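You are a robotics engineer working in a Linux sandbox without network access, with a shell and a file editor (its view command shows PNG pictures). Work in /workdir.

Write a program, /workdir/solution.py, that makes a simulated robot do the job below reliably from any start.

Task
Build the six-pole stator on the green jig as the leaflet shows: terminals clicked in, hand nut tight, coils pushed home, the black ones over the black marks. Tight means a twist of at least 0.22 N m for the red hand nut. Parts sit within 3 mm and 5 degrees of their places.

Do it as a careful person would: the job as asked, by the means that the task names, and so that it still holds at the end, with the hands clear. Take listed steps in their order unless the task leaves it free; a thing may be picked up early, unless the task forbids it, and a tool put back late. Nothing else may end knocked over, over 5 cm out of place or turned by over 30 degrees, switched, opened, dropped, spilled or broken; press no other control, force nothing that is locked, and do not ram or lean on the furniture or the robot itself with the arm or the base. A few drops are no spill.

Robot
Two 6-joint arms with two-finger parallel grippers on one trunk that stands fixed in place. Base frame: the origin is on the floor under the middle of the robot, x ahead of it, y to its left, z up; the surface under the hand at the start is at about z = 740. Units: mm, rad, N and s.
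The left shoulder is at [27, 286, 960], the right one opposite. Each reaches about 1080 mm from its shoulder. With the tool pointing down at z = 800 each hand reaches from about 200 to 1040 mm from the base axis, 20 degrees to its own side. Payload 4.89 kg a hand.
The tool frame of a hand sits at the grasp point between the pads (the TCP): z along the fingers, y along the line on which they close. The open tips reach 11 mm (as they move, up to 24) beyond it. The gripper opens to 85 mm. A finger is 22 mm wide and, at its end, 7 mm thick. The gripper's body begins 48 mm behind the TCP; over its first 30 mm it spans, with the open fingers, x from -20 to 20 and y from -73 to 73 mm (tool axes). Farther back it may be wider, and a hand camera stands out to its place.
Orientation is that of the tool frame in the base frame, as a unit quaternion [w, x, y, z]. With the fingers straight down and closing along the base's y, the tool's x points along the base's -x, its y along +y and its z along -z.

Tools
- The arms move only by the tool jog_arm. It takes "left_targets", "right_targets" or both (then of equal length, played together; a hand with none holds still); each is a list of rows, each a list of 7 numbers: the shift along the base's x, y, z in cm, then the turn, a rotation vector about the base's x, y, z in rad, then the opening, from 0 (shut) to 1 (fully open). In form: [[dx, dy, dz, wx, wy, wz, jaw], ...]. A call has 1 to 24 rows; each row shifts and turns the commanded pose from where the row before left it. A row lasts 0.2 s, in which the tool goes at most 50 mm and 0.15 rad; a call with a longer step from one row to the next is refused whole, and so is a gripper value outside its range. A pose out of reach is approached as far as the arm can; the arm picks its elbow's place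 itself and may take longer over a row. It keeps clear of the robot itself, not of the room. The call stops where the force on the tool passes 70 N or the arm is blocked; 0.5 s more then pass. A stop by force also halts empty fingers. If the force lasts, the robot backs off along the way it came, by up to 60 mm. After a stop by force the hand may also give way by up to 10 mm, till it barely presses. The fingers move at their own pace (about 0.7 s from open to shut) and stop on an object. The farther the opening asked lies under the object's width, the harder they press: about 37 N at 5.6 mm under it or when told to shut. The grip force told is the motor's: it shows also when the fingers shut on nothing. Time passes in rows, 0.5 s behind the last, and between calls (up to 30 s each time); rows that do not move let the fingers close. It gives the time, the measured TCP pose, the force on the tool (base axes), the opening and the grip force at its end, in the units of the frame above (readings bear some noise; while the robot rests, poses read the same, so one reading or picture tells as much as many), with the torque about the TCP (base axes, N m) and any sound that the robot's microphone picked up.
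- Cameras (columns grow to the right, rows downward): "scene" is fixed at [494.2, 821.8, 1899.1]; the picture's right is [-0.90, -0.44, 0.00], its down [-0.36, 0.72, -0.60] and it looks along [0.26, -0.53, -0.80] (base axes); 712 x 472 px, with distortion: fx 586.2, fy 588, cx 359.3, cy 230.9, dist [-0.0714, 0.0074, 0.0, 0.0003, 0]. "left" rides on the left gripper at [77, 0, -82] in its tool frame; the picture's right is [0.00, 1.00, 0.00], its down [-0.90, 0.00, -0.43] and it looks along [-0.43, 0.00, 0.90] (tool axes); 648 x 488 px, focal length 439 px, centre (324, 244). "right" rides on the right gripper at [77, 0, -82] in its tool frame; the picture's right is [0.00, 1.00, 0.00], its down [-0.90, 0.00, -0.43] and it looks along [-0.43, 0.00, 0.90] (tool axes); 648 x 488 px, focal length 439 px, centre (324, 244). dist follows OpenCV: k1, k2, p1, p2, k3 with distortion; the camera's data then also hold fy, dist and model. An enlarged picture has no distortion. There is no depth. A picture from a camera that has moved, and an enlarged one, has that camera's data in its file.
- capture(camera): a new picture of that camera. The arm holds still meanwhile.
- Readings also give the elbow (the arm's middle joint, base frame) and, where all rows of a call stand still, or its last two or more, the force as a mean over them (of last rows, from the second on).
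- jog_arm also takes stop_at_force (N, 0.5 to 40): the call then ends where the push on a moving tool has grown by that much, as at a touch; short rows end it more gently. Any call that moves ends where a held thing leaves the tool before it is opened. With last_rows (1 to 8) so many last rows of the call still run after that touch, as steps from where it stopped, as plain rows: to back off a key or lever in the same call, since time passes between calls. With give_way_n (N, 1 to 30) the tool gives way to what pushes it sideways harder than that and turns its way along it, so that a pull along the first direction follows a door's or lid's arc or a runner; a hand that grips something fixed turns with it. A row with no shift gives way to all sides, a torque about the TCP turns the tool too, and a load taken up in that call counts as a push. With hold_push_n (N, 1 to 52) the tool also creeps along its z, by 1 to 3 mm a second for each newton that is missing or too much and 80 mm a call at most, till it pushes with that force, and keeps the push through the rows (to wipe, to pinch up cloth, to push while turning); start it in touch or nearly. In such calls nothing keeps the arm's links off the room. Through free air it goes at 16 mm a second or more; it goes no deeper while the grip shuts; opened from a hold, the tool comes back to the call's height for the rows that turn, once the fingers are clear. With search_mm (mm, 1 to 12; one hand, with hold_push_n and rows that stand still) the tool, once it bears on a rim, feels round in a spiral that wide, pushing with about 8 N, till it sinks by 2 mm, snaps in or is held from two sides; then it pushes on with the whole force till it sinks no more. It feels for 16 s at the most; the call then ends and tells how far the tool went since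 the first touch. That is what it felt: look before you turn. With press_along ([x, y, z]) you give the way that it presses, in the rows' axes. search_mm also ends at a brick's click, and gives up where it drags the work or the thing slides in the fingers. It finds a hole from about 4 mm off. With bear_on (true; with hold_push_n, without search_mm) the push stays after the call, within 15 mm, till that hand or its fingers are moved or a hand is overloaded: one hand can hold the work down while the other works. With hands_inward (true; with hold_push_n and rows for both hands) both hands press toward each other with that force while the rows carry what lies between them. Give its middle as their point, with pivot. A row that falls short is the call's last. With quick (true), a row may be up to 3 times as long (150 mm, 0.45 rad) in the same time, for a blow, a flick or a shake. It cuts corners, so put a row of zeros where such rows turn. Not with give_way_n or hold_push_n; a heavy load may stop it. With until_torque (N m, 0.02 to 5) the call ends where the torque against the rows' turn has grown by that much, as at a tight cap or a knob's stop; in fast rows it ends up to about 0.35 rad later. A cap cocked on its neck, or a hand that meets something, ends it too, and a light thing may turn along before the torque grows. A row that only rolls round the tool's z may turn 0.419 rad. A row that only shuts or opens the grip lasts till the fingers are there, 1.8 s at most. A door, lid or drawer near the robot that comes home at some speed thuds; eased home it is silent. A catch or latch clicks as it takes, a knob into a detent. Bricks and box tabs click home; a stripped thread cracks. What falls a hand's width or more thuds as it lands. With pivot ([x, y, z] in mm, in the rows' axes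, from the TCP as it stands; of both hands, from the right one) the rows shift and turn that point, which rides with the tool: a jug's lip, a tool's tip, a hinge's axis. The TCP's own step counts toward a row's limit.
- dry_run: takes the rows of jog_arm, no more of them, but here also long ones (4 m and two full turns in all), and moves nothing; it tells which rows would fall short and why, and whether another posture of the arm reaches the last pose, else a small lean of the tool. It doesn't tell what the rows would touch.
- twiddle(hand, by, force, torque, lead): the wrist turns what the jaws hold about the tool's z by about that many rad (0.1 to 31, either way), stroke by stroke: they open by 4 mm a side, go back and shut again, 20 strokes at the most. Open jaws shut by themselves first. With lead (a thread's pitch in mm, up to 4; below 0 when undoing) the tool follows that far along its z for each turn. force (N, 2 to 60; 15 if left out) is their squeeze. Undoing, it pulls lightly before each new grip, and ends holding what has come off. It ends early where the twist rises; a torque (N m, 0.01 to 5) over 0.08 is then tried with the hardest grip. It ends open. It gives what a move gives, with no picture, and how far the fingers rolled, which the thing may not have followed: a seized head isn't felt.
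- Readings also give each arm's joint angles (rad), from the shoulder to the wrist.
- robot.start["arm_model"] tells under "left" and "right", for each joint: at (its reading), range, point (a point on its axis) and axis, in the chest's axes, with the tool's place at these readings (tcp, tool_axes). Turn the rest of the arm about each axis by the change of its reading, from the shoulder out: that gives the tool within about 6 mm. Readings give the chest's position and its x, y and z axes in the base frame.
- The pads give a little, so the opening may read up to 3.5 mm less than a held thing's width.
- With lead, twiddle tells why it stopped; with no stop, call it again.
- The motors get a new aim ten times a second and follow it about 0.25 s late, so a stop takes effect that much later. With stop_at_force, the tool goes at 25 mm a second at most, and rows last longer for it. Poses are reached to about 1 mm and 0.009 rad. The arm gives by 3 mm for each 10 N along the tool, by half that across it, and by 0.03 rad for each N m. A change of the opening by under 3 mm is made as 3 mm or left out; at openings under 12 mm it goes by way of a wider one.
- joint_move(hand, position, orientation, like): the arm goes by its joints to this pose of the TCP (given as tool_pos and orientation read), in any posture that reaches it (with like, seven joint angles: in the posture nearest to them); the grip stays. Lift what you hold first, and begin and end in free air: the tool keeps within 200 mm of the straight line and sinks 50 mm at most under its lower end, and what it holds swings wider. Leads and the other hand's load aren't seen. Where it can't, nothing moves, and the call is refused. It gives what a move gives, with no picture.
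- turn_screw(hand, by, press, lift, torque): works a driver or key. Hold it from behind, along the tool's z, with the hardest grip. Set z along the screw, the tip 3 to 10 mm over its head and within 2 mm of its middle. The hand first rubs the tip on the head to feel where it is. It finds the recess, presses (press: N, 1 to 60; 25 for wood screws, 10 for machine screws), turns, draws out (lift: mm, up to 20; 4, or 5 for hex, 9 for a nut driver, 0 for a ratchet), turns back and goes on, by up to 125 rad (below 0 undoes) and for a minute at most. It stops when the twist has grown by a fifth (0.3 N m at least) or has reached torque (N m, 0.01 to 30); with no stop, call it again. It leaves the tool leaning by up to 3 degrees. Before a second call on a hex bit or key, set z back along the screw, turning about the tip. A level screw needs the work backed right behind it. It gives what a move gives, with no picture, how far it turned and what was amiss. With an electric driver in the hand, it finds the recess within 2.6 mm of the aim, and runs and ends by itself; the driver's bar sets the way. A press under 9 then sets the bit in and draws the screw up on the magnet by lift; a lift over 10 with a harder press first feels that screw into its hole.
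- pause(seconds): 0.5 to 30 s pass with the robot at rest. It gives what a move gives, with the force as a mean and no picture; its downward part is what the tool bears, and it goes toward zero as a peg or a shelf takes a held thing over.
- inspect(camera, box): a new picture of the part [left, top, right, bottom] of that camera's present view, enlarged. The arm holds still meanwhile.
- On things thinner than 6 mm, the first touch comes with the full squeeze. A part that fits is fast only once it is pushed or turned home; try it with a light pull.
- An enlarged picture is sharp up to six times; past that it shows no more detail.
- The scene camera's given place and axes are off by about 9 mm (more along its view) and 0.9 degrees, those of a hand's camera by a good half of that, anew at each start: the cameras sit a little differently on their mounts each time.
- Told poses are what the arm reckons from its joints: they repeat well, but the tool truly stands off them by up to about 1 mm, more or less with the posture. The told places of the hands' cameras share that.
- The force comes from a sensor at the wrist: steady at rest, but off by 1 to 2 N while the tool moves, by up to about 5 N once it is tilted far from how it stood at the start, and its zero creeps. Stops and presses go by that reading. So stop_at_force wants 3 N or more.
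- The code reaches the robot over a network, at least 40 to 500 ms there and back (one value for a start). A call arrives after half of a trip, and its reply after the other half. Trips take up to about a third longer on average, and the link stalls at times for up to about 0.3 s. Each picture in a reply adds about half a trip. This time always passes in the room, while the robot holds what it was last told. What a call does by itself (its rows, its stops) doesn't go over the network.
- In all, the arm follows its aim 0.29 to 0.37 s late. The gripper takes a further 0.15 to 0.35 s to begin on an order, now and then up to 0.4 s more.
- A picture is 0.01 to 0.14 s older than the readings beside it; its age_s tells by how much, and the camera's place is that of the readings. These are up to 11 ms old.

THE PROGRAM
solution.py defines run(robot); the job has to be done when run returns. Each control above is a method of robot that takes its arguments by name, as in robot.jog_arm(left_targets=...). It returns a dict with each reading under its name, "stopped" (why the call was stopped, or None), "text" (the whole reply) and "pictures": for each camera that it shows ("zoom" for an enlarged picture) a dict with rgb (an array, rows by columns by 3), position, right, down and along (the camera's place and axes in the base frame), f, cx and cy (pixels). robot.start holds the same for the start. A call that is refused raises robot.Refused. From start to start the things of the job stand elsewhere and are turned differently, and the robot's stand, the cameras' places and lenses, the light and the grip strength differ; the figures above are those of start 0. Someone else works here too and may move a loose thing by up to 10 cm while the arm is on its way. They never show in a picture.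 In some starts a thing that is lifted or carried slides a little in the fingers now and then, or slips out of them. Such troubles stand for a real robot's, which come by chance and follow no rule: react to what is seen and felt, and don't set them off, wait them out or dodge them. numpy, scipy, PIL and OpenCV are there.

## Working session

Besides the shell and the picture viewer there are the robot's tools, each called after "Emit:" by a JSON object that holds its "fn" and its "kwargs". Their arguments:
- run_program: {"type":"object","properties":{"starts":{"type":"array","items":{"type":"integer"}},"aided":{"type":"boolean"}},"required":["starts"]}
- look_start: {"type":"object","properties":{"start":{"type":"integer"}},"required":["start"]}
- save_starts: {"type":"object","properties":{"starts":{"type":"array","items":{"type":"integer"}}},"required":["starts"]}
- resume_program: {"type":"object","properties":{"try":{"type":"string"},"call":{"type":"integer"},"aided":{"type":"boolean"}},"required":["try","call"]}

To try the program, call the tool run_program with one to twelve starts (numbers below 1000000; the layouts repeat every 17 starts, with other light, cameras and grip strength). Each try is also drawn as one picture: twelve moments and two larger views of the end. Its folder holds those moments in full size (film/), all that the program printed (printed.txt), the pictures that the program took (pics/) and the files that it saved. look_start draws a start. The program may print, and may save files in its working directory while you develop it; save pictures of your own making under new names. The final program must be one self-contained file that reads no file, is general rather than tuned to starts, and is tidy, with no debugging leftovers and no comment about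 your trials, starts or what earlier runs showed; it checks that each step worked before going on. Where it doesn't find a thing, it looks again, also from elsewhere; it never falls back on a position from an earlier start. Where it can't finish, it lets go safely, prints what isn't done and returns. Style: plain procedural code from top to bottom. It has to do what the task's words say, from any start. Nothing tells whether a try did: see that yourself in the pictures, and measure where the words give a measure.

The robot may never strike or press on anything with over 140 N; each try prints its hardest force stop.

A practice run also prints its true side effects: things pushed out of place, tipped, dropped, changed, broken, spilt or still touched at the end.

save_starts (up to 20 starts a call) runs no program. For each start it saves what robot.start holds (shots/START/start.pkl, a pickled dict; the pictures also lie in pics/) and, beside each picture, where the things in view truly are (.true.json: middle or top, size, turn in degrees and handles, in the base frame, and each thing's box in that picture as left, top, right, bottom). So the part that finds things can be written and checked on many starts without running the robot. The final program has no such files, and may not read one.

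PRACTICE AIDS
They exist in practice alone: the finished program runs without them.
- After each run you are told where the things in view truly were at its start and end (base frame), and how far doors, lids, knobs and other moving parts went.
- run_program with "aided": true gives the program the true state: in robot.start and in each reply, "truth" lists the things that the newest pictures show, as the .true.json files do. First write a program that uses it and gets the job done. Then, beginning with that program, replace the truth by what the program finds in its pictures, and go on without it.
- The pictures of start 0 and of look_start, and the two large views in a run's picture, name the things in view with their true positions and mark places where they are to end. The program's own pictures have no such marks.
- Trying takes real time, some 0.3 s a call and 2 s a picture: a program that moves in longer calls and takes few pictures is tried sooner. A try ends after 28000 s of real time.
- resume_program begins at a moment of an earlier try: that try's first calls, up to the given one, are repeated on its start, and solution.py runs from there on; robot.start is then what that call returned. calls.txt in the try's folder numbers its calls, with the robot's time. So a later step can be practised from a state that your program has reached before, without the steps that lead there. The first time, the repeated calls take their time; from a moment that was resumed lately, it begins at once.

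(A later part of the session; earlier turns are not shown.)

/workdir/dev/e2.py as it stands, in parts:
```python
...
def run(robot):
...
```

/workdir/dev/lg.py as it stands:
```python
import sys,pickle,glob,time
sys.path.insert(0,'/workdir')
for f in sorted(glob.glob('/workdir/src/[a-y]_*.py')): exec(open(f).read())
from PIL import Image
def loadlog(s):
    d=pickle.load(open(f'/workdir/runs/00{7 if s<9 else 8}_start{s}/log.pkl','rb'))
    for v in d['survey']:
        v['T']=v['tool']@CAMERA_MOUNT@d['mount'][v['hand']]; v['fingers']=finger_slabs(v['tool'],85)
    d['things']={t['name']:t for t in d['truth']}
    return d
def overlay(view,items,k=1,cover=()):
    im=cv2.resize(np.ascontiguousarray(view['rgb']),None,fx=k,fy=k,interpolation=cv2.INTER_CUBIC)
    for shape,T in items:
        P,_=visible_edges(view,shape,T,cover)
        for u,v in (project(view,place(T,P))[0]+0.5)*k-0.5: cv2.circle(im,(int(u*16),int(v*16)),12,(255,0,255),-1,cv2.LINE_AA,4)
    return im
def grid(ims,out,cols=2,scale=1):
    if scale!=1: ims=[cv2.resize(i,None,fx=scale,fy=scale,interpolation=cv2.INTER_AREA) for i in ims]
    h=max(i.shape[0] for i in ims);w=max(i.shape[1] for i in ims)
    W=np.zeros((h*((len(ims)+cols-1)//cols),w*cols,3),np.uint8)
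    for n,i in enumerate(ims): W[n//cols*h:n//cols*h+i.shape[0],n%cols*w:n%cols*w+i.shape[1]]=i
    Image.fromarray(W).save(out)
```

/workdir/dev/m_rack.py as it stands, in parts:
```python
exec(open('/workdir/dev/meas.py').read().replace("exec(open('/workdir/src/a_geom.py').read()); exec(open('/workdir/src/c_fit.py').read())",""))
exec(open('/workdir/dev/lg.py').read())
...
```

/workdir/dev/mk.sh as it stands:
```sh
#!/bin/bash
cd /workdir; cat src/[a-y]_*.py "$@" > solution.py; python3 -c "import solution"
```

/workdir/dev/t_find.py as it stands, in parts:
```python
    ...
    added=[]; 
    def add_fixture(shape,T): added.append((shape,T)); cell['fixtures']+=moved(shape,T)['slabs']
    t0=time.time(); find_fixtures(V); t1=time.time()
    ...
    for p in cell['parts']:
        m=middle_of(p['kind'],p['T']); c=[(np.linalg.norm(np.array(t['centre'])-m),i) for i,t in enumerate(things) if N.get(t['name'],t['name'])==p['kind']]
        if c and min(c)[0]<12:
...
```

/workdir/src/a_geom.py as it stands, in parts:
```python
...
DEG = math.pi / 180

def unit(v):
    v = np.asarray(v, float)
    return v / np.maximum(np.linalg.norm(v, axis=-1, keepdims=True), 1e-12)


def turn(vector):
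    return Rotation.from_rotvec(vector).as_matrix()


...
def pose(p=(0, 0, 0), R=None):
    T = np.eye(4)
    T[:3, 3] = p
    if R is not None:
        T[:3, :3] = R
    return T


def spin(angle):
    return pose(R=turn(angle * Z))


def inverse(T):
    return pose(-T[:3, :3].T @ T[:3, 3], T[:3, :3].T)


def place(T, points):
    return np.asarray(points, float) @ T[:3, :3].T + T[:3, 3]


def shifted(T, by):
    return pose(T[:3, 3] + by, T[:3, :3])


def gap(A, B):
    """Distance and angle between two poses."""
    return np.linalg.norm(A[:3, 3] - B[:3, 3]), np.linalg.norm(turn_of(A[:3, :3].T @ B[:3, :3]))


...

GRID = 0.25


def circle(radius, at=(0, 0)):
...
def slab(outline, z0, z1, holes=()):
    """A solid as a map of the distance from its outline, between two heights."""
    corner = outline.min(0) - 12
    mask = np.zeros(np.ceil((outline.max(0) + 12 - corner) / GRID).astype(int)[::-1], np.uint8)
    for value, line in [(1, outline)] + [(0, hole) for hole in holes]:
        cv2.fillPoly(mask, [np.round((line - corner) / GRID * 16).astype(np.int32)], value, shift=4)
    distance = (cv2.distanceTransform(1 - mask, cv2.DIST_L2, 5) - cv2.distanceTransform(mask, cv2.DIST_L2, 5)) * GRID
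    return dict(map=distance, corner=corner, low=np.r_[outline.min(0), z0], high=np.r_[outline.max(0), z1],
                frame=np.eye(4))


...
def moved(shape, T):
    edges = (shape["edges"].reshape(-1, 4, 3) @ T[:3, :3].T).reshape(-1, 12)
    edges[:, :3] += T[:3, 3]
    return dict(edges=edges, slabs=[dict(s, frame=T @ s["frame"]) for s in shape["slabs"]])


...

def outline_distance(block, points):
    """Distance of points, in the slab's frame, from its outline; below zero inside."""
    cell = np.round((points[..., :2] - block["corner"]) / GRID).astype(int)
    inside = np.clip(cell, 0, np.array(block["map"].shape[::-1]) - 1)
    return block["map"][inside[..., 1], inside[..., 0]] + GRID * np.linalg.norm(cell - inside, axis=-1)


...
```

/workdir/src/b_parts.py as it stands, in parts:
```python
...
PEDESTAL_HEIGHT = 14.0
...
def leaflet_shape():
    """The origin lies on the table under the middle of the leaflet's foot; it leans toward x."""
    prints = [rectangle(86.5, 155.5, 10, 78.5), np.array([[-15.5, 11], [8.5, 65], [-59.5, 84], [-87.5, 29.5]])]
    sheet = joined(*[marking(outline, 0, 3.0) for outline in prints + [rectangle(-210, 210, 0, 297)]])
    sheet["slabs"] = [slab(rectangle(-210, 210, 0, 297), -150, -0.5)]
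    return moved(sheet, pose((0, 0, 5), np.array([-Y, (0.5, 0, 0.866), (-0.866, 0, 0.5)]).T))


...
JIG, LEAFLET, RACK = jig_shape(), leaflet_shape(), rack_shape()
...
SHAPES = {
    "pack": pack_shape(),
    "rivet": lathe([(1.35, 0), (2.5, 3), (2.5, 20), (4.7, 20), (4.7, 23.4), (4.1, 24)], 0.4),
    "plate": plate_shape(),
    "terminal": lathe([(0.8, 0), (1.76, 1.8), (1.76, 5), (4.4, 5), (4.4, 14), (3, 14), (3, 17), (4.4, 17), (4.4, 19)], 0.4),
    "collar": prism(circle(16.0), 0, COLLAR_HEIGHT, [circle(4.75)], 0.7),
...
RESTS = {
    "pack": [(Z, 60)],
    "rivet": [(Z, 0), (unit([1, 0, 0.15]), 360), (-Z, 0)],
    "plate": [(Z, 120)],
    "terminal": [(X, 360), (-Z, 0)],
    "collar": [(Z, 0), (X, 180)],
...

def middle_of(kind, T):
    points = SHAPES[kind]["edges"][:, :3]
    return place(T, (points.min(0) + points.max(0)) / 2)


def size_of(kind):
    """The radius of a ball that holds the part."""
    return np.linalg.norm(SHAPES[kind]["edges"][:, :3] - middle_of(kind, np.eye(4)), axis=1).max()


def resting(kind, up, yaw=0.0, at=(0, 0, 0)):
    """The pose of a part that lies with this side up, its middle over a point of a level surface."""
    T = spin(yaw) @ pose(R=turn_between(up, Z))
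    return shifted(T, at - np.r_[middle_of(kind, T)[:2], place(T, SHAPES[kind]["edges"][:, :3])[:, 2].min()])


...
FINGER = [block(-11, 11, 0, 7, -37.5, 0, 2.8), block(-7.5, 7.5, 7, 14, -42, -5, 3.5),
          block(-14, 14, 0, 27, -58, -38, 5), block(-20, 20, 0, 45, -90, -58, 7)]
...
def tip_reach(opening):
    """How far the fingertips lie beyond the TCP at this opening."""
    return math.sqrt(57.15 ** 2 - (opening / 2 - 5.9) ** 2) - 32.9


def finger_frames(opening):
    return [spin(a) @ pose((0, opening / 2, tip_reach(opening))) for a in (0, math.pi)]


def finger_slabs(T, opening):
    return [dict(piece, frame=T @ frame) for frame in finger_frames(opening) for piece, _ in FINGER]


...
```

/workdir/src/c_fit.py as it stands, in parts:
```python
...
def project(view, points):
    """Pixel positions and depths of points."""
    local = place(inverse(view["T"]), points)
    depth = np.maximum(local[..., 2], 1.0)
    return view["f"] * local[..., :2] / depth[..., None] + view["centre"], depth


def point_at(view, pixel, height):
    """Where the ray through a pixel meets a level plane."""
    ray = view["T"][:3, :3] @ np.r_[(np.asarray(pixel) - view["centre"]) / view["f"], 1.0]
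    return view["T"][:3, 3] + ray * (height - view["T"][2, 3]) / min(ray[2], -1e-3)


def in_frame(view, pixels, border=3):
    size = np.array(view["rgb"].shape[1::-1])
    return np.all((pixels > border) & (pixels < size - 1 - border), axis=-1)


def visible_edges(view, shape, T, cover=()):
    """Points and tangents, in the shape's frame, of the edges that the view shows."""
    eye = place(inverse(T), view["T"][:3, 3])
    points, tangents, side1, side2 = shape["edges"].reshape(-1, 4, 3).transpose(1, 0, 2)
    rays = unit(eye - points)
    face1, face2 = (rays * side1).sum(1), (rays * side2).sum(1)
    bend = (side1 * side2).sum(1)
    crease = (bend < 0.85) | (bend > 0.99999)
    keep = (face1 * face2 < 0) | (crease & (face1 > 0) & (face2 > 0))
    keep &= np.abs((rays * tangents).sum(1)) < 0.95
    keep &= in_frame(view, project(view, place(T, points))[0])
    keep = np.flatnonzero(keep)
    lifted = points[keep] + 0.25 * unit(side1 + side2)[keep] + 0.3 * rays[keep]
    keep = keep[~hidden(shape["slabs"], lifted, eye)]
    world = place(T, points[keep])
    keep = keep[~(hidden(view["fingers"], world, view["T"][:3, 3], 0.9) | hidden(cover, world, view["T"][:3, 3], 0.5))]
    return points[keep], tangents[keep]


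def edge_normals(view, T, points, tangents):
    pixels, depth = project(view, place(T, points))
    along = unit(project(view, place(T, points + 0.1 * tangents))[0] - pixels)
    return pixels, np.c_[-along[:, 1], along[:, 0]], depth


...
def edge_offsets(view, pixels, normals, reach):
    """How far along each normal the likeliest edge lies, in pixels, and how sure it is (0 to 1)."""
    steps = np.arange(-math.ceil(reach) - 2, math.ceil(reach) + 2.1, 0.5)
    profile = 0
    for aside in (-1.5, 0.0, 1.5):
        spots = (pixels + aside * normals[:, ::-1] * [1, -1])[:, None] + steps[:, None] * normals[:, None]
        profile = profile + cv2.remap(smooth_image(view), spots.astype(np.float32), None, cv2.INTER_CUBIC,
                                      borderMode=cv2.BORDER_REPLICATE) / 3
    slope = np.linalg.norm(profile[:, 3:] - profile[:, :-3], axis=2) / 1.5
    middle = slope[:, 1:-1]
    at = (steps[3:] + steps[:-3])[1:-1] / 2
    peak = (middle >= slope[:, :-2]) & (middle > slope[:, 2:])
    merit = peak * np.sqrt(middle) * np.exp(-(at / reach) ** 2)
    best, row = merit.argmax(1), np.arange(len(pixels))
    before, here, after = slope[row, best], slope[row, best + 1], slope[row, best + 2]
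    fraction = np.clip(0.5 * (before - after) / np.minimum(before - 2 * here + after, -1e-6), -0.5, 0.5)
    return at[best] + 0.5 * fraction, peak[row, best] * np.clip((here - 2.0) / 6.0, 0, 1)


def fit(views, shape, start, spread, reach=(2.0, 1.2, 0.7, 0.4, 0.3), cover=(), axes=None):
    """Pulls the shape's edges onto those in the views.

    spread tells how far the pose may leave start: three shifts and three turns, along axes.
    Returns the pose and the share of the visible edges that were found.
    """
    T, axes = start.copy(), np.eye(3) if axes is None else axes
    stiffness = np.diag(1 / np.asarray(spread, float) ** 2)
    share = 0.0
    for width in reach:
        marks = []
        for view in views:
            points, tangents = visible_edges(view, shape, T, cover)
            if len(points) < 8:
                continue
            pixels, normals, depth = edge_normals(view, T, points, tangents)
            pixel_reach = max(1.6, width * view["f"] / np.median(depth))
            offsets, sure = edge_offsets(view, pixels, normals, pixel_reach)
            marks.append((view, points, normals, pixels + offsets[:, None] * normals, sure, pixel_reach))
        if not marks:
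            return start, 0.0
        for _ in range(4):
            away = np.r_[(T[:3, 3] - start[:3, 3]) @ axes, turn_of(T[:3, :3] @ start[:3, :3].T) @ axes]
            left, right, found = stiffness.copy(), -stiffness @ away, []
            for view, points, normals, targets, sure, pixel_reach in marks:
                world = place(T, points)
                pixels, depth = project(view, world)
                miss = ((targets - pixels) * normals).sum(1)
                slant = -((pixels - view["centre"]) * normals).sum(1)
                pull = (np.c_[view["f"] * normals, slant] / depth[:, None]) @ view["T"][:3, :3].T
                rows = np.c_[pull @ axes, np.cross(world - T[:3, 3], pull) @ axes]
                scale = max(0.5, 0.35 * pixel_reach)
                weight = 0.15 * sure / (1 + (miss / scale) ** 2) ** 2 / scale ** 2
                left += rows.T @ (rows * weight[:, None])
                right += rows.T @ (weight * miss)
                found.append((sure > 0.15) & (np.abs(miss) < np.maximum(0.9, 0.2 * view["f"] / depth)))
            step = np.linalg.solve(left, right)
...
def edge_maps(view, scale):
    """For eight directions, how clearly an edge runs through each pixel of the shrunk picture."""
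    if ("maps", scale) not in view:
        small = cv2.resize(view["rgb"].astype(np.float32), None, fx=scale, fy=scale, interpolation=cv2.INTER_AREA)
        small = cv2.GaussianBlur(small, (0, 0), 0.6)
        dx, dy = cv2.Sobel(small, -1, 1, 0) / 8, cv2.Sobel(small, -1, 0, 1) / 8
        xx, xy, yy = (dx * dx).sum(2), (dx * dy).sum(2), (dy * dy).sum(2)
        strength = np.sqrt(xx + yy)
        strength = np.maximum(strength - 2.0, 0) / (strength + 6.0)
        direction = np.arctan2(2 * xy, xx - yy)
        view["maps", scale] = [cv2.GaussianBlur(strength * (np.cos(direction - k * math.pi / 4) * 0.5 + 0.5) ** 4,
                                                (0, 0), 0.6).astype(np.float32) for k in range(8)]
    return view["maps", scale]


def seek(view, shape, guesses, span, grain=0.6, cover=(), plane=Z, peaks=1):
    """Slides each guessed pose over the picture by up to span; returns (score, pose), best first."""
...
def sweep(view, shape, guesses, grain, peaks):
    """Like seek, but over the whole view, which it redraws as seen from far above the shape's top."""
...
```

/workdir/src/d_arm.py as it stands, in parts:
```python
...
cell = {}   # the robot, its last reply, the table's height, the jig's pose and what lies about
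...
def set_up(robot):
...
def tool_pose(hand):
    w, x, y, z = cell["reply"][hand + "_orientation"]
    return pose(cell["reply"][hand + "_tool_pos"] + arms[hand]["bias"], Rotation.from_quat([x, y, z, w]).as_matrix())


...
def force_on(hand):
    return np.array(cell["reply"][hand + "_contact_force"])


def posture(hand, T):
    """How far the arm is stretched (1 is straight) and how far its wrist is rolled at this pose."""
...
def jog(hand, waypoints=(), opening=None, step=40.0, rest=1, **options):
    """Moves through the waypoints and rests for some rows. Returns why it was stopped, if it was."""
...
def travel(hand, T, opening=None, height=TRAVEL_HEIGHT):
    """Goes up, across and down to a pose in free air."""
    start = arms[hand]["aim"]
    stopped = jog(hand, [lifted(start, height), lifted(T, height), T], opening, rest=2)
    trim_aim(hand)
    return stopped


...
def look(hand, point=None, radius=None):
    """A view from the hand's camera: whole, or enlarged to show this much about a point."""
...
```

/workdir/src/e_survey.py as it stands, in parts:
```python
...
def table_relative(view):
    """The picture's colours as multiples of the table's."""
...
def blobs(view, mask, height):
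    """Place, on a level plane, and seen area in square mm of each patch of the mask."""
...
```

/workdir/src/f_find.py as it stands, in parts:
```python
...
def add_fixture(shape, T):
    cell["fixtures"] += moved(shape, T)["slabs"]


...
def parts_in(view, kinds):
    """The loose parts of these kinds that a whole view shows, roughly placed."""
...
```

View /tmp/a.png

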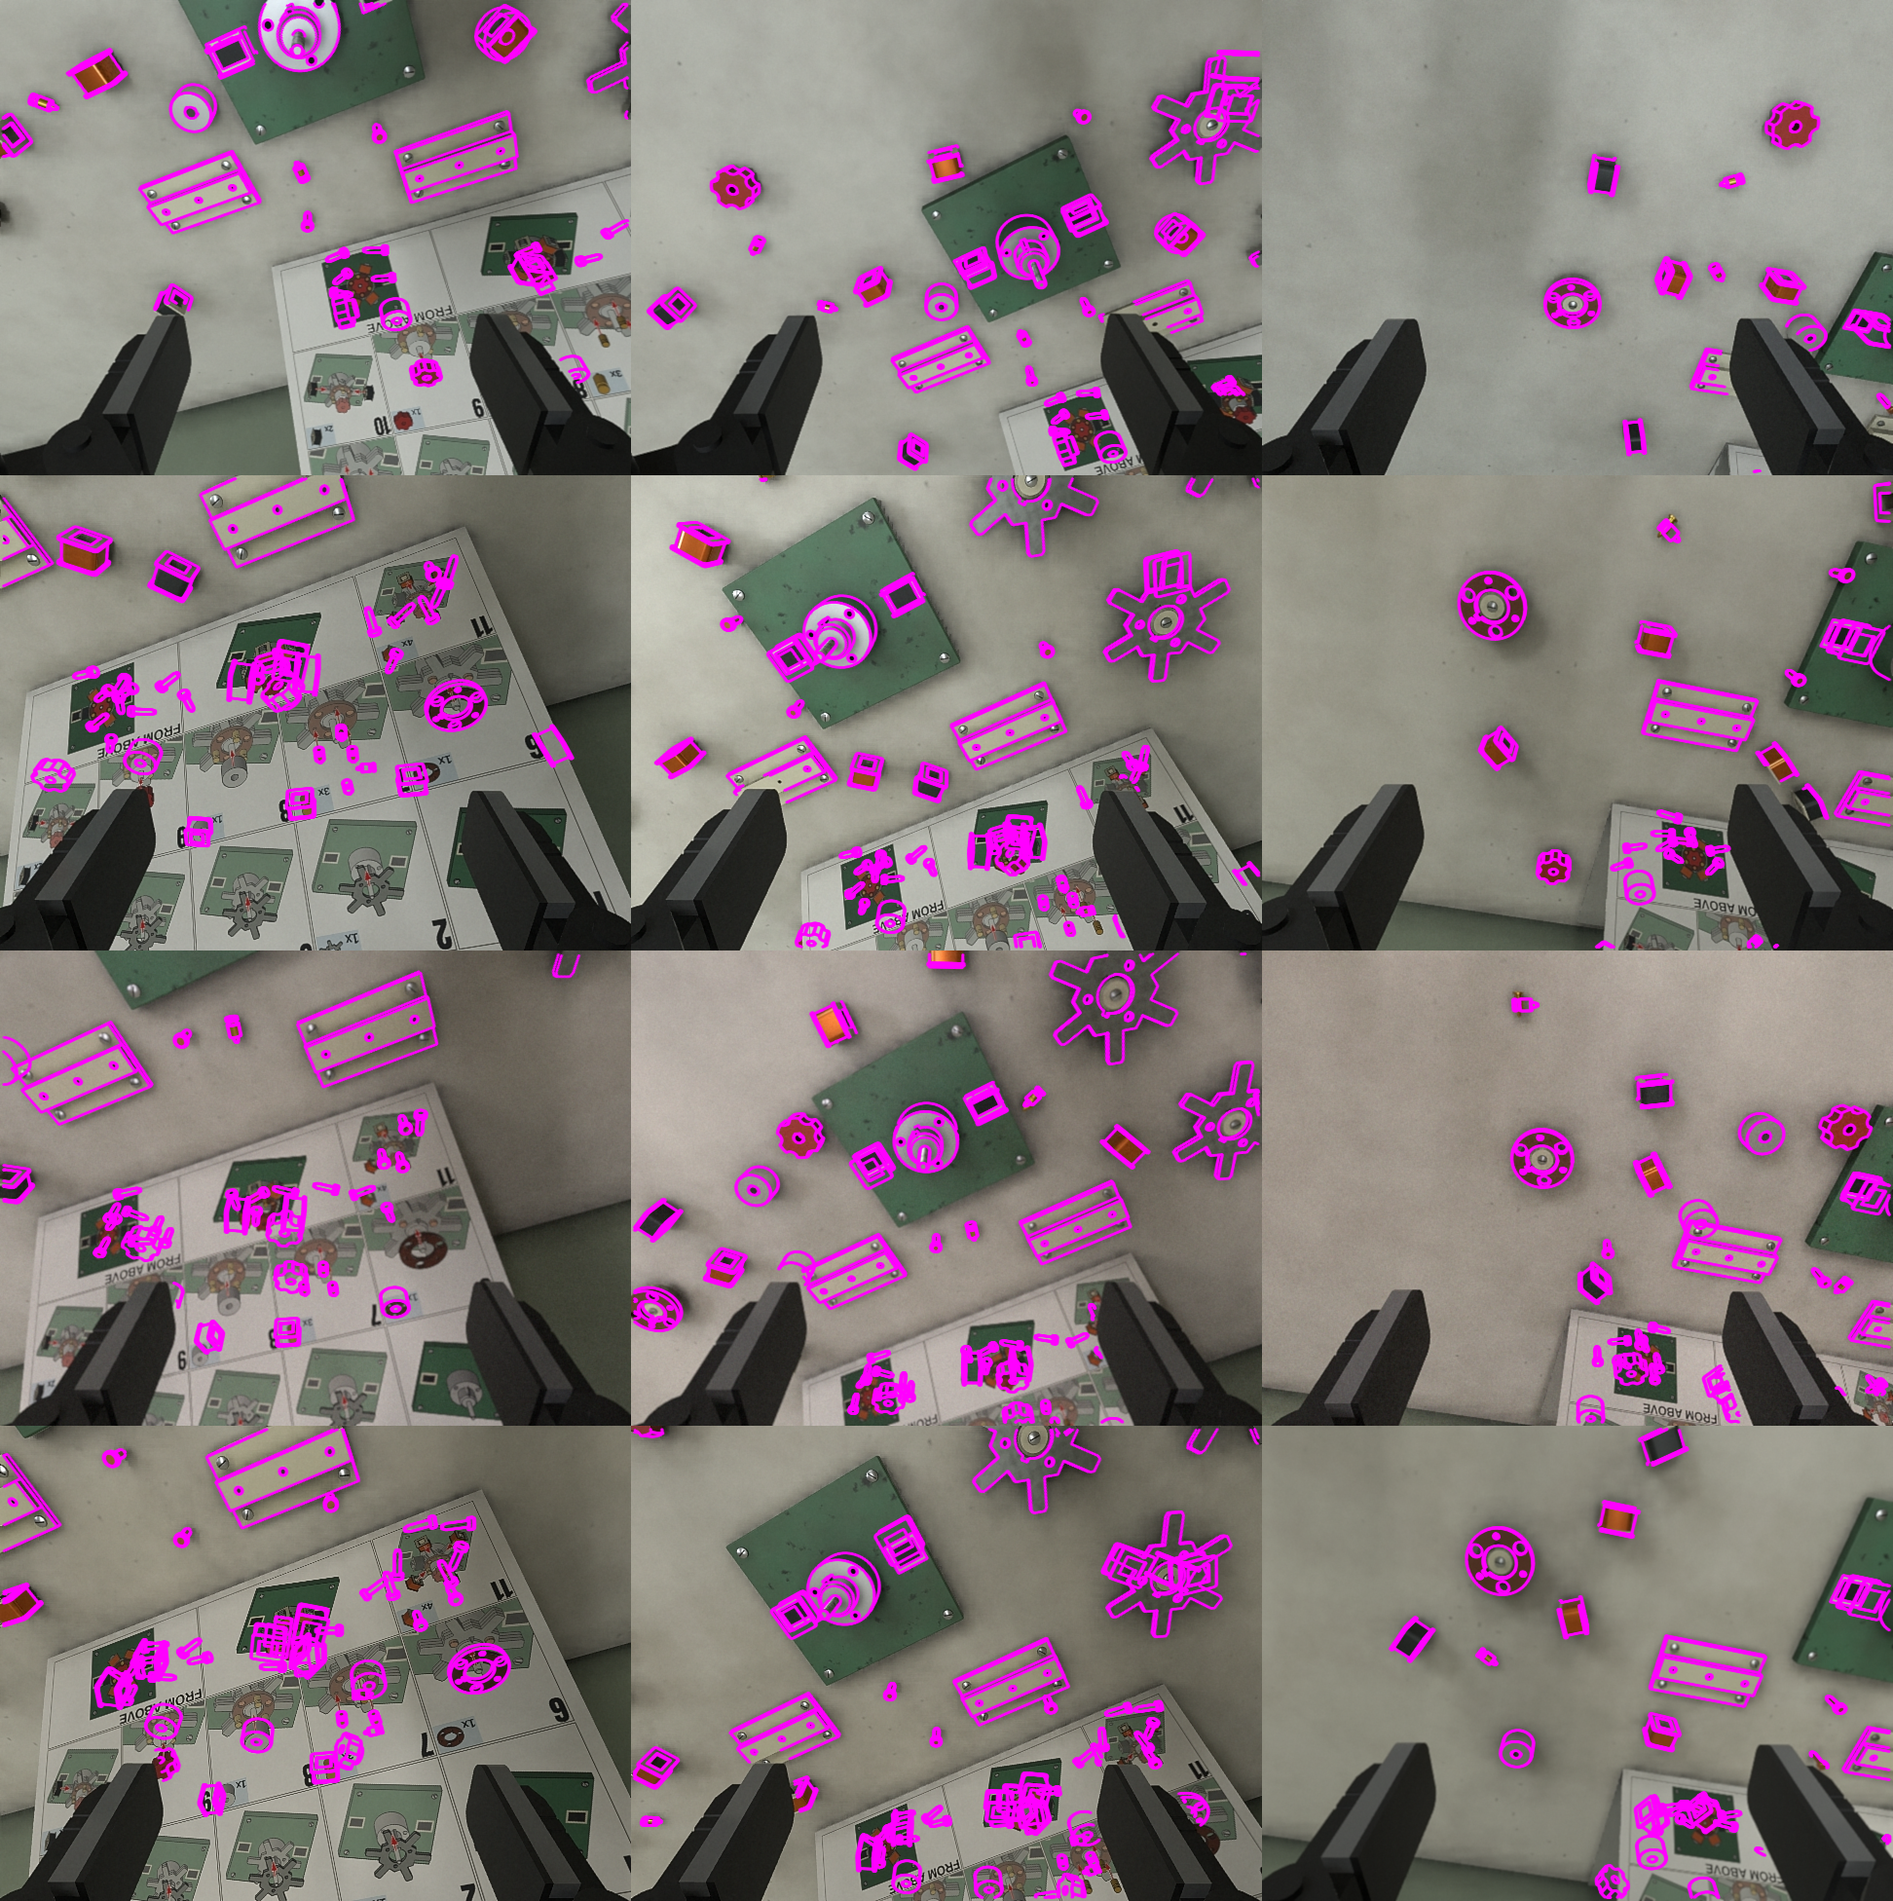

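```bash
cd /workdir && cat > /tmp/t.py <<'E'
exec(open('/workdir/dev/lg.py').read())
np.set_printoptions(precision=2,suppress=True,linewidth=170)
d=loadlog(1); V=d['survey']; cell.update(table=d['Jl'][2,3]-40,jig=d['Jl'],parts=[],fixtures=[],built=[])
add_fixture(JIG, cell["jig"]); level = pose((0, 0, cell["table"])); ims=[]
for k,view in enumerate(V):
    red, green, blue = table_relative(view).transpose(2, 0, 1)
    m=(green > 1.35 * red) & (green > 1.1 * blue)
    for point, area in blobs(view, m, cell["table"] + 44):
        if area>500: 
            print(k,point,round(area))
            if area<5000:
                facing = math.atan2(point[1], point[0])
                guesses = [shifted(level, point * [1, 1, 0]) @ spin(facing + a * DEG) @ pose((-22, -121 * side, 0)) for a in range(-36, 37, 4) for side in (-1, 0.33)]
                for sc,T in seek(view, LEAFLET, guesses, 30, 2.5)[:1]:
                    T2,sh=fit(V,LEAFLET,T,(8, 8, 0.5, 0.001, 0.001, 0.05),(8,5,3,2)); print('   ',sc,sh,T[:3,3],T2[:3,3]); ims.append(overlay(view,[(LEAFLET,T2)]))
grid(ims[:4],'/tmp/a.png',2)
import cProfile
cProfile.run('parts_in(V[7],SHAPES)',sort='tottime')
E
python3 /tmp/t.py | head -50
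```

```text
0 [645.1   79.54 785.55] 2367
1 [903.64  69.01 785.55] 794
3 [905.41  49.31 785.55] 1161
3 [ 897.64 -107.11  785.55] 662
3 [ 936.72 -138.98  785.55] 947
3 [1264.35  130.77  785.55] 984
3 [1226.12  235.89  785.55] 930
4 [708.54 -36.13 785.55] 1759
4 [901.48  48.12 785.55] 1390
4 [ 890.69 -109.59  785.55] 803
4 [ 944.48 -136.82  785.55] 1154
5 [628.69  21.9  785.55] 7689
5 [685.81 -40.18 785.55] 1091
6 [592.67  -4.2  785.55] 2229
6 [680.22 -77.1  785.55] 1799
7 [674.26 -63.63 785.55] 6471
7 [ 887.1  -131.07  785.55] 862
7 [ 941.22 -110.79  785.55] 1207
7 [901.83  58.3  785.55] 537
8 [ 897.18 -131.95  785.55] 690
8 [ 931.8  -110.94  785.55] 991Traceback (most recent call last):
  File "/tmp/t.py", line 16, in <module>
    grid(ims[:4],'/tmp/a.png',2)
    ~~~~^^^^^^^^^^^^^^^^^^^^^^^^
  File "<string>", line 19, in grid
ValueError: max() iterable argument is empty
```

```bash
cd /workdir && python3 - <<'E'
p='src/b_parts.py'; s=open(p).read()
s=s.replace("np.array([-Y, (0.5, 0, 0.866), (-0.866, 0, 0.5)]).T))","turn(-90 * DEG * Z) @ turn(60 * DEG * X)))")
open(p,'w').write(s)
E
python3 /tmp/t.py | head -70
```

```text
0 [645.1   79.54 785.55] 2367
    0.18665288 0.2 [666.27  13.66 741.55] [666.67  13.5  741.59]
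1 [903.64  69.01 785.55] 794
    0.41038042 0.6703431372549019 [891.77  -6.45 741.55] [892.83  -1.68 741.88]
3 [905.41  49.31 785.55] 1161
    0.47372624 0.6709558823529411 [893.44   1.1  741.55] [892.82  -1.65 741.86]
3 [ 897.64 -107.11  785.55] 662
    0.4432534 0.670963781461019 [893.13  -0.18 741.55] [892.86  -1.73 741.9 ]
3 [ 936.72 -138.98  785.55] 947
    0.39519122 0.4646211646837821 [893.89  -7.98 741.55] [893.17 -10.72 741.78]
3 [1264.35  130.77  785.55] 984
    0.24310955 0.25 [1211.33   82.75  741.55] [1211.86   81.11  741.53]
3 [1226.12  235.89  785.55] 930
    0.2720088 0.12896825396825398 [1203.2   171.87  741.55] [1203.59  172.2   741.52]
4 [708.54 -36.13 785.55] 1759
    0.17967193 0.17372262773722627 [732.81 -95.69 741.55] [733.28 -96.25 741.57]
4 [901.48  48.12 785.55] 1390
    0.5700688 0.6715686274509803 [892.91   1.54 741.55] [892.81  -1.65 741.86]
4 [ 890.69 -109.59  785.55] 803
    0.52607816 0.6721813725490197 [891.96  -1.71 741.55] [892.84  -1.68 741.88]
4 [ 944.48 -136.82  785.55] 1154
    0.52553684 0.6715686274509803 [893.59  -3.53 741.55] [892.84  -1.68 741.87]
5 [628.69  21.9  785.55] 7689
5 [685.81 -40.18 785.55] 1091
    0.17404884 0.19325842696629214 [724.59  84.29 741.55] [725.07  85.51 741.51]
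6 [592.67  -4.2  785.55] 2229
    0.3036487 0.16779661016949152 [677.17  99.6  741.55] [677.1   99.54 741.53]
6 [680.22 -77.1  785.55] 1799
    0.12870613 0.1384180790960452 [658.25  37.73 741.55] [658.52  37.13 741.54]
7 [674.26 -63.63 785.55] 6471
7 [ 887.1  -131.07  785.55] 862
    0.60868025 0.6715686274509803 [890.59   3.55 741.55] [892.81  -1.64 741.86]
7 [ 941.22 -110.79  785.55] 1207
    0.6178011 0.6061334936861095 [886.26  -6.07 741.55] [891.39  -1.64 740.45]
7 [901.83  58.3  785.55] 537
    0.5823342 0.6727941176470589 [890.16  -3.63 741.55] [892.82  -1.65 741.86]
8 [ 897.18 -131.95  785.55] 690
    0.631094 0.4228395061728395 [892.47   6.12 741.55] [892.54   7.97 742.47]
8 [ 931.8  -110.94  785.55] 991
    0.5598073 0.6734192756292203 [888.75  -8.16 741.55] [892.87  -1.75 741.9 ]
         770912 function calls in 15.535 seconds

   Ordered by: internal time

   ncalls  tottime  percall  cumtime  percall filename:lineno(function)
    35546    2.408    0.000    2.408    0.000 {method 'reduce' of 'numpy.ufunc' objects}
     1837    1.902    0.001    6.032    0.003 <string>:179(hidden)
       16    1.832    0.115    8.886    0.555 <string>:132(seek)
    28098    1.145    0.000    1.174    0.000 <string>:54(place)
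      600    0.738    0.001    7.782    0.013 <string>:25(visible_edges)
      168    0.582    0.003    1.220    0.007 <string>:56(edge_offsets)
     1913    0.534    0.000    1.278    0.001 <string>:158(outline_distance)
      506    0.513    0.001    0.513    0.001 {remap}
       16    0.494    0.031    1.075    0.067 <string>:117(edge_maps)
    13944    0.364    0.000    0.740    0.000 <string>:50(inverse)
       56    0.359    0.006    5.461    0.098 <string>:75(fit)
      128    0.300    0.002    0.300    0.002 {copyMakeBorder}
     3085    0.290    0.000    0.730    0.000 <string>:7(project)
     3745    0.267    0.000    0.338    0.000 _index_tricks_impl.py:344(__getitem__)
     5281    0.239    0.000    0.731    0.000 _linalg.py:2623(norm)
    17149    0.215    0.000    0.291    0.000 _twodim_base_impl.py:176(eye)
     2250    0.188    0.000    0.237    0.000 _methods.py:98(_clip)
    11545    0.169    0.000    0.169    0.000 {method 'astype' of 'numpy.ndarray' objects}
    16379    0.164    0.000    0.442    0.000 <string>:38(pose)
     2254    0.158    0.000    0.241    0.000 function_base.py:26(linspace)
      110    0.144    0.001    0.144    0.001 {GaussianBlur}
      672    0.122    0.000    0.367    0.001 <string>:26(turn_of)
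     2221    0.121    0.000    0.382    0.000 <string>:17(unit)
        2    0.110    0.055    1.381    0.691 <string>:160(sweep)
     1527    0.099    0.000    0.099    0.000 <string>:22(turn)Traceback (most recent call last):
  File "/tmp/t.py", line 18, in <module>
    cProfile.run('parts_in(V[7],SHAPES)',sort='tottime')
    ~~~~~~~~~~~~^^^^^^^^^^^^^^^^^^^^^^^^^^^^^^^^^^^^^^^^
    return _pyprofile._Utils(Profile).run(statement, filename, sort)
           ~~~~~~~~~~~~~~~~~~~~~~~~~~~~~~^^^^^^^^^^^^^^^^^^^^^^^^^^^
    self._show(prof, filename, sort)
    ~~~~~~~~~~^^^^^^^^^^^^^^^^^^^^^^
    prof.print_stats(sort)
    ~~~~~~~~~~~~~~~~^^^^^^
    pstats.Stats(self).strip_dirs().sort_stats(*sort).print_stats()
    ~~~~~~~~~~~~~~~~~~~~~~~~~~~~~~~~~~~~~~~~~~~~~~~~~~~~~~~~~~~~~^^
    self.print_line(func)
    ~~~~~~~~~~~~~~~^^^^^^
    print(func_std_string(func), file=self.stream)
    ~~~~~^^^^^^^^^^^^^^^^^^^^^^^^^^^^^^^^^^^^^^^^^
BrokenPipeError: [Errno 32] Broken pipe
```

```bash
cd /workdir && python3 - <<'E'
p='src/a_geom.py'; s=open(p).read()
s=s.replace('''    return dict(map=distance, corner=corner, low=np.r_[outline.min(0), z0], high=np.r_[outline.max(0), z1],
                frame=np.eye(4))
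''','''    low, high = np.r_[outline.min(0), z0], np.r_[outline.max(0), z1]
    return dict(map=distance, corner=corner, low=low, high=high, back=np.eye(4),
                middle=(low + high) / 2, radius=np.linalg.norm(high - low) / 2)


def moved_slabs(slabs, T):
    back = inverse(T)
    return [dict(piece, back=piece["back"] @ back, middle=place(T, piece["middle"])) for piece in slabs]
''')
s=s.replace('''slabs=[dict(s, frame=T @ s["frame"]) for s in shape["slabs"]])''','''slabs=moved_slabs(shape["slabs"], T))''')
i=s.index("def outline_distance")
s=s[:i]+'''def outline_distance(piece, x, y):
    """Distance of points, in the slab's frame, from its outline; below zero inside."""
    rows, columns = piece["map"].shape
    u, v = (x - piece["corner"][0]) / GRID + 0.5, (y - piece["corner"][1]) / GRID + 0.5
    inner_u, inner_v = np.minimum(np.maximum(u, 0), columns - 1), np.minimum(np.maximum(v, 0), rows - 1)
    return piece["map"][inner_v.astype(int), inner_u.astype(int)] + GRID * np.hypot(u - inner_u, v - inner_v)


def clearance(slabs, points, enough=20.0):
    """The least distance of the points from the slabs, up to enough; below zero if one lies inside."""
    least = enough
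    points = np.ascontiguousarray(points.T)
    low, high = points.min(1), points.max(1)
    for piece in slabs:
        if math.dist(piece["middle"], np.minimum(np.maximum(piece["middle"], low), high)) > piece["radius"] + least:
            continue
        local = piece["back"][:3, :3] @ points + piece["back"][:3, 3:]
        beyond = np.maximum(piece["low"][:, None] - local, local - piece["high"][:, None])
        near = beyond.max(0) < least
        if near.any():
            across, along = outline_distance(piece, local[0, near], local[1, near]), beyond[2, near]
            outside = np.hypot(np.maximum(across, 0), np.maximum(along, 0))
            least = min(least, (outside + np.minimum(np.maximum(across, along), 0)).min())
    return least


def hidden(slabs, points, eye, margin=0.0):
    """Which points have a slab between them and the eye."""
    covered = np.zeros(len(points), bool)
    if not len(points) or not slabs:
        return covered
    points = np.ascontiguousarray(points.T)
    middle = points.mean(1)
    spread, sight = np.linalg.norm(points - middle[:, None], axis=0).max(), eye - middle
    aside = np.array([piece["middle"] for piece in slabs]) - middle
    aside -= np.clip(aside @ sight / (sight @ sight), 0, 1)[:, None] * sight
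    for piece, distance in zip(slabs, np.linalg.norm(aside, axis=1)):
        if distance > piece["radius"] + spread + margin:
            continue
        start = piece["back"][:3, :3] @ points + piece["back"][:3, 3:]
        ray = place(piece["back"], eye)[:, None] - start + 1e-9
        a, b = (piece["low"][:, None] - margin - start) / ray, (piece["high"][:, None] + margin - start) / ray
        enter, leave = np.maximum(np.minimum(a, b).max(0), 0), np.minimum(np.maximum(a, b).min(0), 1)
        cut = np.flatnonzero((leave > enter) & ~covered)
        if len(cut):
            steps = enter[cut] + (leave - enter)[cut] * PROBES
            x, y = start[:2, None, cut] + steps * ray[:2, None, cut]
            covered[cut] = (outline_distance(piece, x, y) < margin - 0.3).any(0)
    return covered
'''
s=s.replace("GRID = 0.25\n","GRID = 0.25\nPROBES = np.linspace(0.01, 0.99, 12)[:, None]\n")
s=s.replace('''    return pose(-T[:3, :3].T @ T[:3, 3], T[:3, :3].T)''','''    return np.linalg.inv(T)''')
s=s.replace('''    return v / np.maximum(np.linalg.norm(v, axis=-1, keepdims=True), 1e-12)''','''    return v / np.sqrt(dot(v, v) + 1e-24)[..., None]''')
s=s.replace('''def unit(v):''','''def dot(a, b):
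    return np.einsum("...i,...i->...", a, b)


def unit(v):''')
s=s.replace('''    return Rotation.from_rotvec(vector).as_matrix()''','''    return cv2.Rodrigues(np.asarray(vector, float))[0]''')
open(p,'w').write(s)

p='src/b_parts.py'; s=open(p).read()
s=s.replace('''[dict(piece, frame=T @ frame) for frame in finger_frames(opening) for piece, _ in FINGER]''','''[piece for frame in finger_frames(opening) for piece in moved_slabs([piece for piece, _ in FINGER], T @ frame)]''')
s=s.replace('''def middle_of(kind, T):
    points = SHAPES[kind]["edges"][:, :3]
    return place(T, (points.min(0) + points.max(0)) / 2)


def size_of(kind):
    """The radius of a ball that holds the part."""
    return np.linalg.norm(SHAPES[kind]["edges"][:, :3] - middle_of(kind, np.eye(4)), axis=1).max()


''','''POINTS = {kind: shape["edges"][:, :3].copy() for kind, shape in SHAPES.items()}
MIDDLES = {kind: (points.min(0) + points.max(0)) / 2 for kind, points in POINTS.items()}
SIZES = {kind: np.linalg.norm(points - MIDDLES[kind], axis=1).max() for kind, points in POINTS.items()}


''').replace("}\n\n\nPOINTS","}\nPOINTS")
s=s.replace('''np.r_[middle_of(kind, T)[:2], place(T, SHAPES[kind]["edges"][:, :3])[:, 2].min()])''','''np.r_[place(T, MIDDLES[kind])[:2], (POINTS[kind] @ T[2, :3]).min()])''')
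open(p,'w').write(s)

p='src/c_fit.py'; s=open(p).read()
i=s.index("def visible_edges"); j=s.index("def edge_normals")
s=s[:i]+'''def visible_edges(view, shape, T, cover=(), most=600):
    """Points and tangents, in the shape's frame, of the edges that the view shows."""
    eye = place(inverse(T), view["T"][:3, 3])
    points, tangents, side1, side2 = shape["edges"].reshape(-1, 4, 3).transpose(1, 0, 2)
    rays = unit(eye - points)
    face1, face2, bend = dot(rays, side1), dot(rays, side2), dot(side1, side2)
    keep = (face1 * face2 < 0) | (((bend < 0.85) | (bend > 0.99999)) & (face1 > 0) & (face2 > 0))
    keep = np.flatnonzero(keep & (np.abs(dot(rays, tangents)) < 0.95))
    keep = keep[in_frame(view, project(view, place(T, points[keep]))[0])]
    keep = keep[np.linspace(0, len(keep) - 1, min(len(keep), most)).astype(int)]
    keep = keep[~hidden(shape["slabs"], points[keep] + 0.25 * unit(side1[keep] + side2[keep]) + 0.3 * rays[keep], eye)]
    keep = keep[~hidden(view["fingers"] + list(cover), place(T, points[keep]), view["T"][:3, 3], 0.7)]
    return points[keep], tangents[keep]


'''+s[j:]
s=s.replace('''    size = np.array(view["rgb"].shape[1::-1])
    return np.all((pixels > border) & (pixels < size - 1 - border), axis=-1)''','''    u, v = pixels[..., 0], pixels[..., 1]
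    return (np.minimum(u, view["rgb"].shape[1] - 1 - u) > border) & (np.minimum(v, view["rgb"].shape[0] - 1 - v) > border)''')
s=s.replace('''    slope = np.linalg.norm(profile[:, 3:] - profile[:, :-3], axis=2) / 1.5''','''    change = profile[:, 3:] - profile[:, :-3]
    slope = np.sqrt(dot(change, change)) / 1.5''')
s=s.replace("reach=(2.0, 1.2, 0.7, 0.4, 0.3), cover=(), axes=None):","reach=(2.0, 1.2, 0.7, 0.4, 0.3), cover=(), axes=None, most=600):")
s=s.replace("points, tangents = visible_edges(view, shape, T, cover)\n            if len(points) < 8","points, tangents = visible_edges(view, shape, T, cover, most)\n            if len(points) < 8")
s=s.replace("for _ in range(4):\n            away","for _ in range(3):\n            away")
s=s.replace('''        points, tangents = visible_edges(view, shape, T, cover)
        if len(points) < 12:
            continue
        pick = np.linspace(0, len(points) - 1, min(len(points), 300)).astype(int)
        pixels, normals, _ = edge_normals(view, T, points[pick], tangents[pick])
''','''        points, tangents = visible_edges(view, shape, T, cover, 240)
        if len(points) < 12:
            continue
        pixels, normals, _ = edge_normals(view, T, points, tangents)
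''')
s=s.replace("xx, xy, yy = (dx * dx).sum(2), (dx * dy).sum(2), (dy * dy).sum(2)","xx, xy, yy = dot(dx, dx), dot(dx, dy), dot(dy, dy)")
s=s.replace('''        direction = np.arctan2(2 * xy, xx - yy)
        view["maps", scale] = [cv2.GaussianBlur(strength * (np.cos(direction - k * math.pi / 4) * 0.5 + 0.5) ** 4,
                                                (0, 0), 0.6).astype(np.float32) for k in range(8)]
''','''        cosine, sine = (xx - yy) / (xx + yy + 1e-6), 2 * xy / (xx + yy + 1e-6)
        agree = [0.5 + 0.5 * math.cos(a) * cosine + 0.5 * math.sin(a) * sine for a in np.arange(8) * math.pi / 4]
        view["maps", scale] = [cv2.GaussianBlur(strength * np.square(share * share), (0, 0), 0.6) for share in agree]
''')
s=s.replace("miss = ((targets - pixels) * normals).sum(1)","miss = dot(targets - pixels, normals)").replace('''slant = -((pixels - view["centre"]) * normals).sum(1)''','''slant = dot(view["centre"] - pixels, normals)''')
open(p,'w').write(s)
E
cat > src/f_find.py <<'E'


# ----------------------------------------------------------------------------
# Finding the fixtures and the loose parts. A part is a dict of kind and pose.
# ----------------------------------------------------------------------------

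def middle_of(part):
    return place(part["T"], MIDDLES[part["kind"]])


def slabs_of(parts):
    return [piece for part in parts for piece in moved_slabs(SHAPES[part["kind"]]["slabs"], part["T"])]


def add_fixture(shape, T):
    cell["fixtures"] += moved_slabs(shape["slabs"], T)


def top_of(piece):
    return place(inverse(piece["back"]), piece["high"])[2]


def ground_under(point):
    """The point of the table, or of a low fixture on it, that lies under this one."""
    tops = [top_of(piece) for piece in cell["fixtures"] if outline_distance(piece, *place(piece["back"], point)[:2]) < 0]
    return np.r_[point[:2], max([cell["table"]] + [top for top in tops if top < cell["table"] + PEDESTAL_HEIGHT + 1])]


def covered(view, slabs, point, margin=1.0):
    """Whether the line of sight through the point, down to the table, meets one of the slabs."""
    end = point_at(view, project(view, point)[0], cell["table"])
    return hidden(slabs, end[None], view["T"][:3, 3], margin)[0]


def best_of(fits):
    return max(fits, key=lambda result: result[1], default=(None, 0.0))


def find_fixtures(views):
    """Adds the jig, the leaflet and the racks to the things to keep clear of."""
    add_fixture(JIG, cell["jig"])
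    level, flat = pose((0, 0, cell["table"])), (8, 8, 0.5, 0.001, 0.001, 0.05)
    leaflets = []
    for view in views:
        red, green, blue = table_relative(view).transpose(2, 0, 1)
        for point, area in blobs(view, (green > 1.35 * red) & (green > 1.1 * blue), cell["table"] + 44):
            if 600 < area < 5000 and not covered(view, cell["fixtures"], point):
                facing = shifted(level, point * [1, 1, 0]) @ spin(math.atan2(point[1], point[0]))
                guesses = [facing @ spin(a * DEG) @ pose((-22, y, 0)) for a in range(-36, 37, 4) for y in (121, -40)]
                leaflets += seek(view, LEAFLET, guesses, 30, 2.5)[:1]
    leaflets.sort(key=lambda result: -result[0])
    T, share = best_of(fit(views, LEAFLET, T, flat, (8, 5, 3, 2), most=200) for _, T in leaflets[:4])
    if share > 0.35:
        add_fixture(LEAFLET, T)
    racks = [(score, T, view) for view in views
             for score, T in sweep(view, RACK, [level @ spin(a * DEG) for a in range(0, 180, 10)], 3.0, 2)[:6]]
    for _, T, view in sorted(racks, key=lambda result: -result[0])[:14]:
        if not covered(view, cell["fixtures"], T[:3, 3]):
            T, share = fit(views, RACK, T, flat, (4, 3, 2, 1.2), cell["fixtures"], most=200)
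            if share > 0.45:
                add_fixture(RACK, T)


def rest_poses(kind, at, step):
    return [resting(kind, up, a * DEG, at) for up, period in RESTS[kind] for a in np.arange(0, max(period, 1), step)]


def colour_patches(view):
    """For each coloured kind, its pixels and the least and most area that it shows."""
    red, green, blue = table_relative(view).transpose(2, 0, 1)
    hue = (green - blue) / np.maximum(red - blue, 1e-3)
    warm = (red > 1.35 * blue) & (red > 0.2) & (red > green)
    grey = cv2.resize(green, None, fx=0.25, fy=0.25, interpolation=cv2.INTER_AREA)
    around = cv2.resize(cv2.medianBlur(np.clip(100 * grey, 0, 255).astype(np.uint8), 25), green.shape[::-1]) / 100
    copper = warm & (hue > 0.26) & (hue < 0.52)
    return [("plate", warm & (hue > 0.1) & (hue < 0.36) & (red < 2.5 * blue), 600, 2200),
            ("nut", warm & (hue < 0.14), 300, 1600),
            ("copper coil", copper & (red > 2.7 * blue), 70, 900),
            ("black coil", (green < 0.5 * around) & (red < 1.2 * blue) & (green < 1.15 * blue), 130, 1100),
            ("terminal", warm & (hue > 0.52) & (hue < 0.85) & (red > 1.5 * blue), 50, 230),
            ("rivet", copper, 45, 200)]


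def coil_kind(view, T):
    """Tells a coil's kind by the colour of its winding; None if that doesn't show."""
    spots = np.array([(x, 12.7 * y + 6 * z * s, 13.9 * z + 6 * y * s) for x in (-5, 0, 5) for s in (-1, 0, 1)
                      for y, z in ((1, 0), (-1, 0), (0, 1), (0, -1))])
    pixels = project(view, place(T, spots))[0]
    shown = in_frame(view, pixels) & ~hidden(slabs_of([dict(kind="black coil", T=T)]) + view["fingers"],
                                             place(T, spots), view["T"][:3, 3])
    red, green, blue = table_relative(view)[tuple(np.round(pixels[shown]).astype(int).T[::-1])].T
    if np.sum(red > 1.8 * blue) > max(2, 0.3 * len(red)):
        return "copper coil"
    return "black coil" if np.sum((green < 0.6) & (red < 1.3 * blue)) > max(3, 0.6 * len(red)) else None


def parts_in(view, kinds):
    """The loose parts of these kinds that a whole view shows, roughly placed."""
    found = []
    cover = [piece for piece in cell["fixtures"] if top_of(piece) > cell["table"] + 15] + slabs_of(cell["built"])

    def is_free(point, margin=1.0):
        return (math.dist(point, cell["jig"][:3, 3]) < 600 and in_frame(view, project(view, point)[0], 12)
                and not covered(view, cover + view["fingers"], point, margin))

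    def weigh(kind, guesses, least):
        T, share = best_of(fit([view], SHAPES[kind], T, (3, 3, 0.5, 0.01, 0.01, 0.1), (SIZES[kind] / 10 + 0.5, 1.5, 1.0),
                               cover, most=200) for T in guesses)
        kind = coil_kind(view, T) if share > least and "coil" in kind else kind
        if share > least and kind:
            found.append(dict(kind=kind, T=T, share=share, seen=view))
            cover.extend(slabs_of(found[-1:]))

    def sweep_for(kind, height, grain, least):
        yaws = np.arange(0, max(RESTS[kind][0][1], 1), 6) * DEG
        for score, T in sweep(view, SHAPES[kind], [pose((0, 0, cell["table"] + height)) @ spin(a) for a in yaws], grain, 4)[:12]:
            if score > 0.1 and is_free(place(T, MIDDLES[kind]), 15):
                weigh(kind, [T], least)

    for part in cell["parts"]:
        if is_free(middle_of(part)):
            weigh(part["kind"], [part["T"]], 0.75)
    if "pack" in kinds:
        sweep_for("pack", PEDESTAL_HEIGHT, 3.0, 0.6)
    for kind, mask, least, most in colour_patches(view):
        for point, area in blobs(view, mask, cell["table"] + 14):
            if kind in kinds and least < area < most and is_free(point, 15 if kind == "plate" else 1):
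                at = np.r_[point[:2], cell["table"] + PEDESTAL_HEIGHT] if kind == "plate" else ground_under(point)
                results = seek(view, SHAPES[kind], rest_poses(kind, at, 15), 0.5 * SIZES[kind] + 8, max(0.9, SIZES[kind] / 16))
                weigh(kind, [T for _, T in results[:3]], 0.68 if kind == "black coil" else 0.55)
    if "collar" in kinds:
        sweep_for("collar", 0, 1.5, 0.5)
    return found


def notice(view, kinds):
    """Enters what the view shows in the list of loose parts."""
    for part in parts_in(view, kinds):
        same = [old for old in cell["parts"] if old["kind"] == part["kind"]
                and math.dist(middle_of(old), middle_of(part)) < max(10, 0.7 * SIZES[part["kind"]])]
        if not same:
            cell["parts"].append(part)
        elif part["share"] > same[0]["share"] - 0.15:
            same[0].update(part)
E
sed -i "s/cell\['fixtures'\]+=moved(shape,T)\['slabs'\]/cell['fixtures']+=moved_slabs(shape['slabs'],T)/; s/middle_of(p\['kind'\],p\['T'\])/middle_of(p)/" dev/t_find.py
OMP_NUM_THREADS=1 python3 dev/t_find.py 0 1 2 3
```

```text
0 fix [('L', [220.0, 85.0], -2), ('R', [160.0, 85.0], 0), ('R', [105.0, -150.0], 0)] 10.8s
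    28.1s 19 EXTRA collar [885.9 236.  751.2] s0.62
1 fix [('L', [223.0, 0.0], 0), ('R', [105.0, -151.0], 0), ('R', [160.0, 85.0], 0)] 10.3s
    27.2s 18 EXTRA terminal [ 577.4 -288.5  745.9] s0.68; EXTRA nut [ 987.2 -259.   752. ] s0.90
2 fix [('L', [215.0, -86.0], -1), ('R', [104.0, -150.0], 0), ('R', [160.0, 85.0], 0)] 10.6s
    23.6s 18 (terminal d6 tilt90/90 s0.70); EXTRA nut [667.6 -50.8 750.7] s0.90; EXTRA terminal [ 630.3 -352.1  744.7] s0.90
3 fix [('L', [231.0, 8.0], 1), ('R', [105.0, -151.0], 0), ('R', [160.0, 85.0], 0)] 9.6s
    25.1s 18 (rivet d5 tilt0/0 s0.90); EXTRA terminal [ 801.4 -360.7  745.6] s0.66; EXTRA nut [486.7 -63.  751.6] s0.84; (terminal d6 tilt90/90 s0.58)
```

```bash
cd /workdir && (OMP_NUM_THREADS=1 python3 dev/t_find.py 4 5 6 7 8 9 10 11 12 13 14 15 16 > /tmp/find.txt 2>&1 &) ; cat > dev/e3.py <<'E'


def run(robot):
    np.set_printoptions(precision=2,suppress=True,linewidth=170)
    set_up(robot)
    c=np.array([560,0,740+150.]); s=math.sqrt(.5)
    zl=np.array([0,-s,-s]); zr=np.array([0,s,-s])
    Rr=np.array([zl,np.cross(zr,zl),zr]).T
    xl=np.array([0,-s,s]); Rl=np.array([xl,np.cross(zl,xl),zl]).T
    # terminal origin (pin tip) at c, axis -zl
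    G=pose(c-zl*(-1.5)+zr*(4-tip_reach(8.8)),Rr)
    K=pose(c-zl*11-zl*tip_reach(8.8),Rl)
    print(posture('right',G),posture('left',K))
    print(travel('right',G,8.8)); print(gap(G,tool_pose('right')),cell['reply']['text'])
    print(travel('left',shifted(K,-zl*60),22)); print(gap(shifted(K,-zl*60),tool_pose('left')),cell['reply']['text'])
    look('left'); look('right')
    for d in (30,15,5,0):
        r=jog('left',[shifted(K,-zl*d)],step=5,rest=2); print(d,r,gap(shifted(K,-zl*d),tool_pose('left')),gap(G,tool_pose('right')),force_on('left'),force_on('right'))
    print(cell['reply']['text'])
    look('left'); look('right'); robot.capture(camera='scene')
E
dev/mk.sh dev/e3.py
```

```text
(no output)
```

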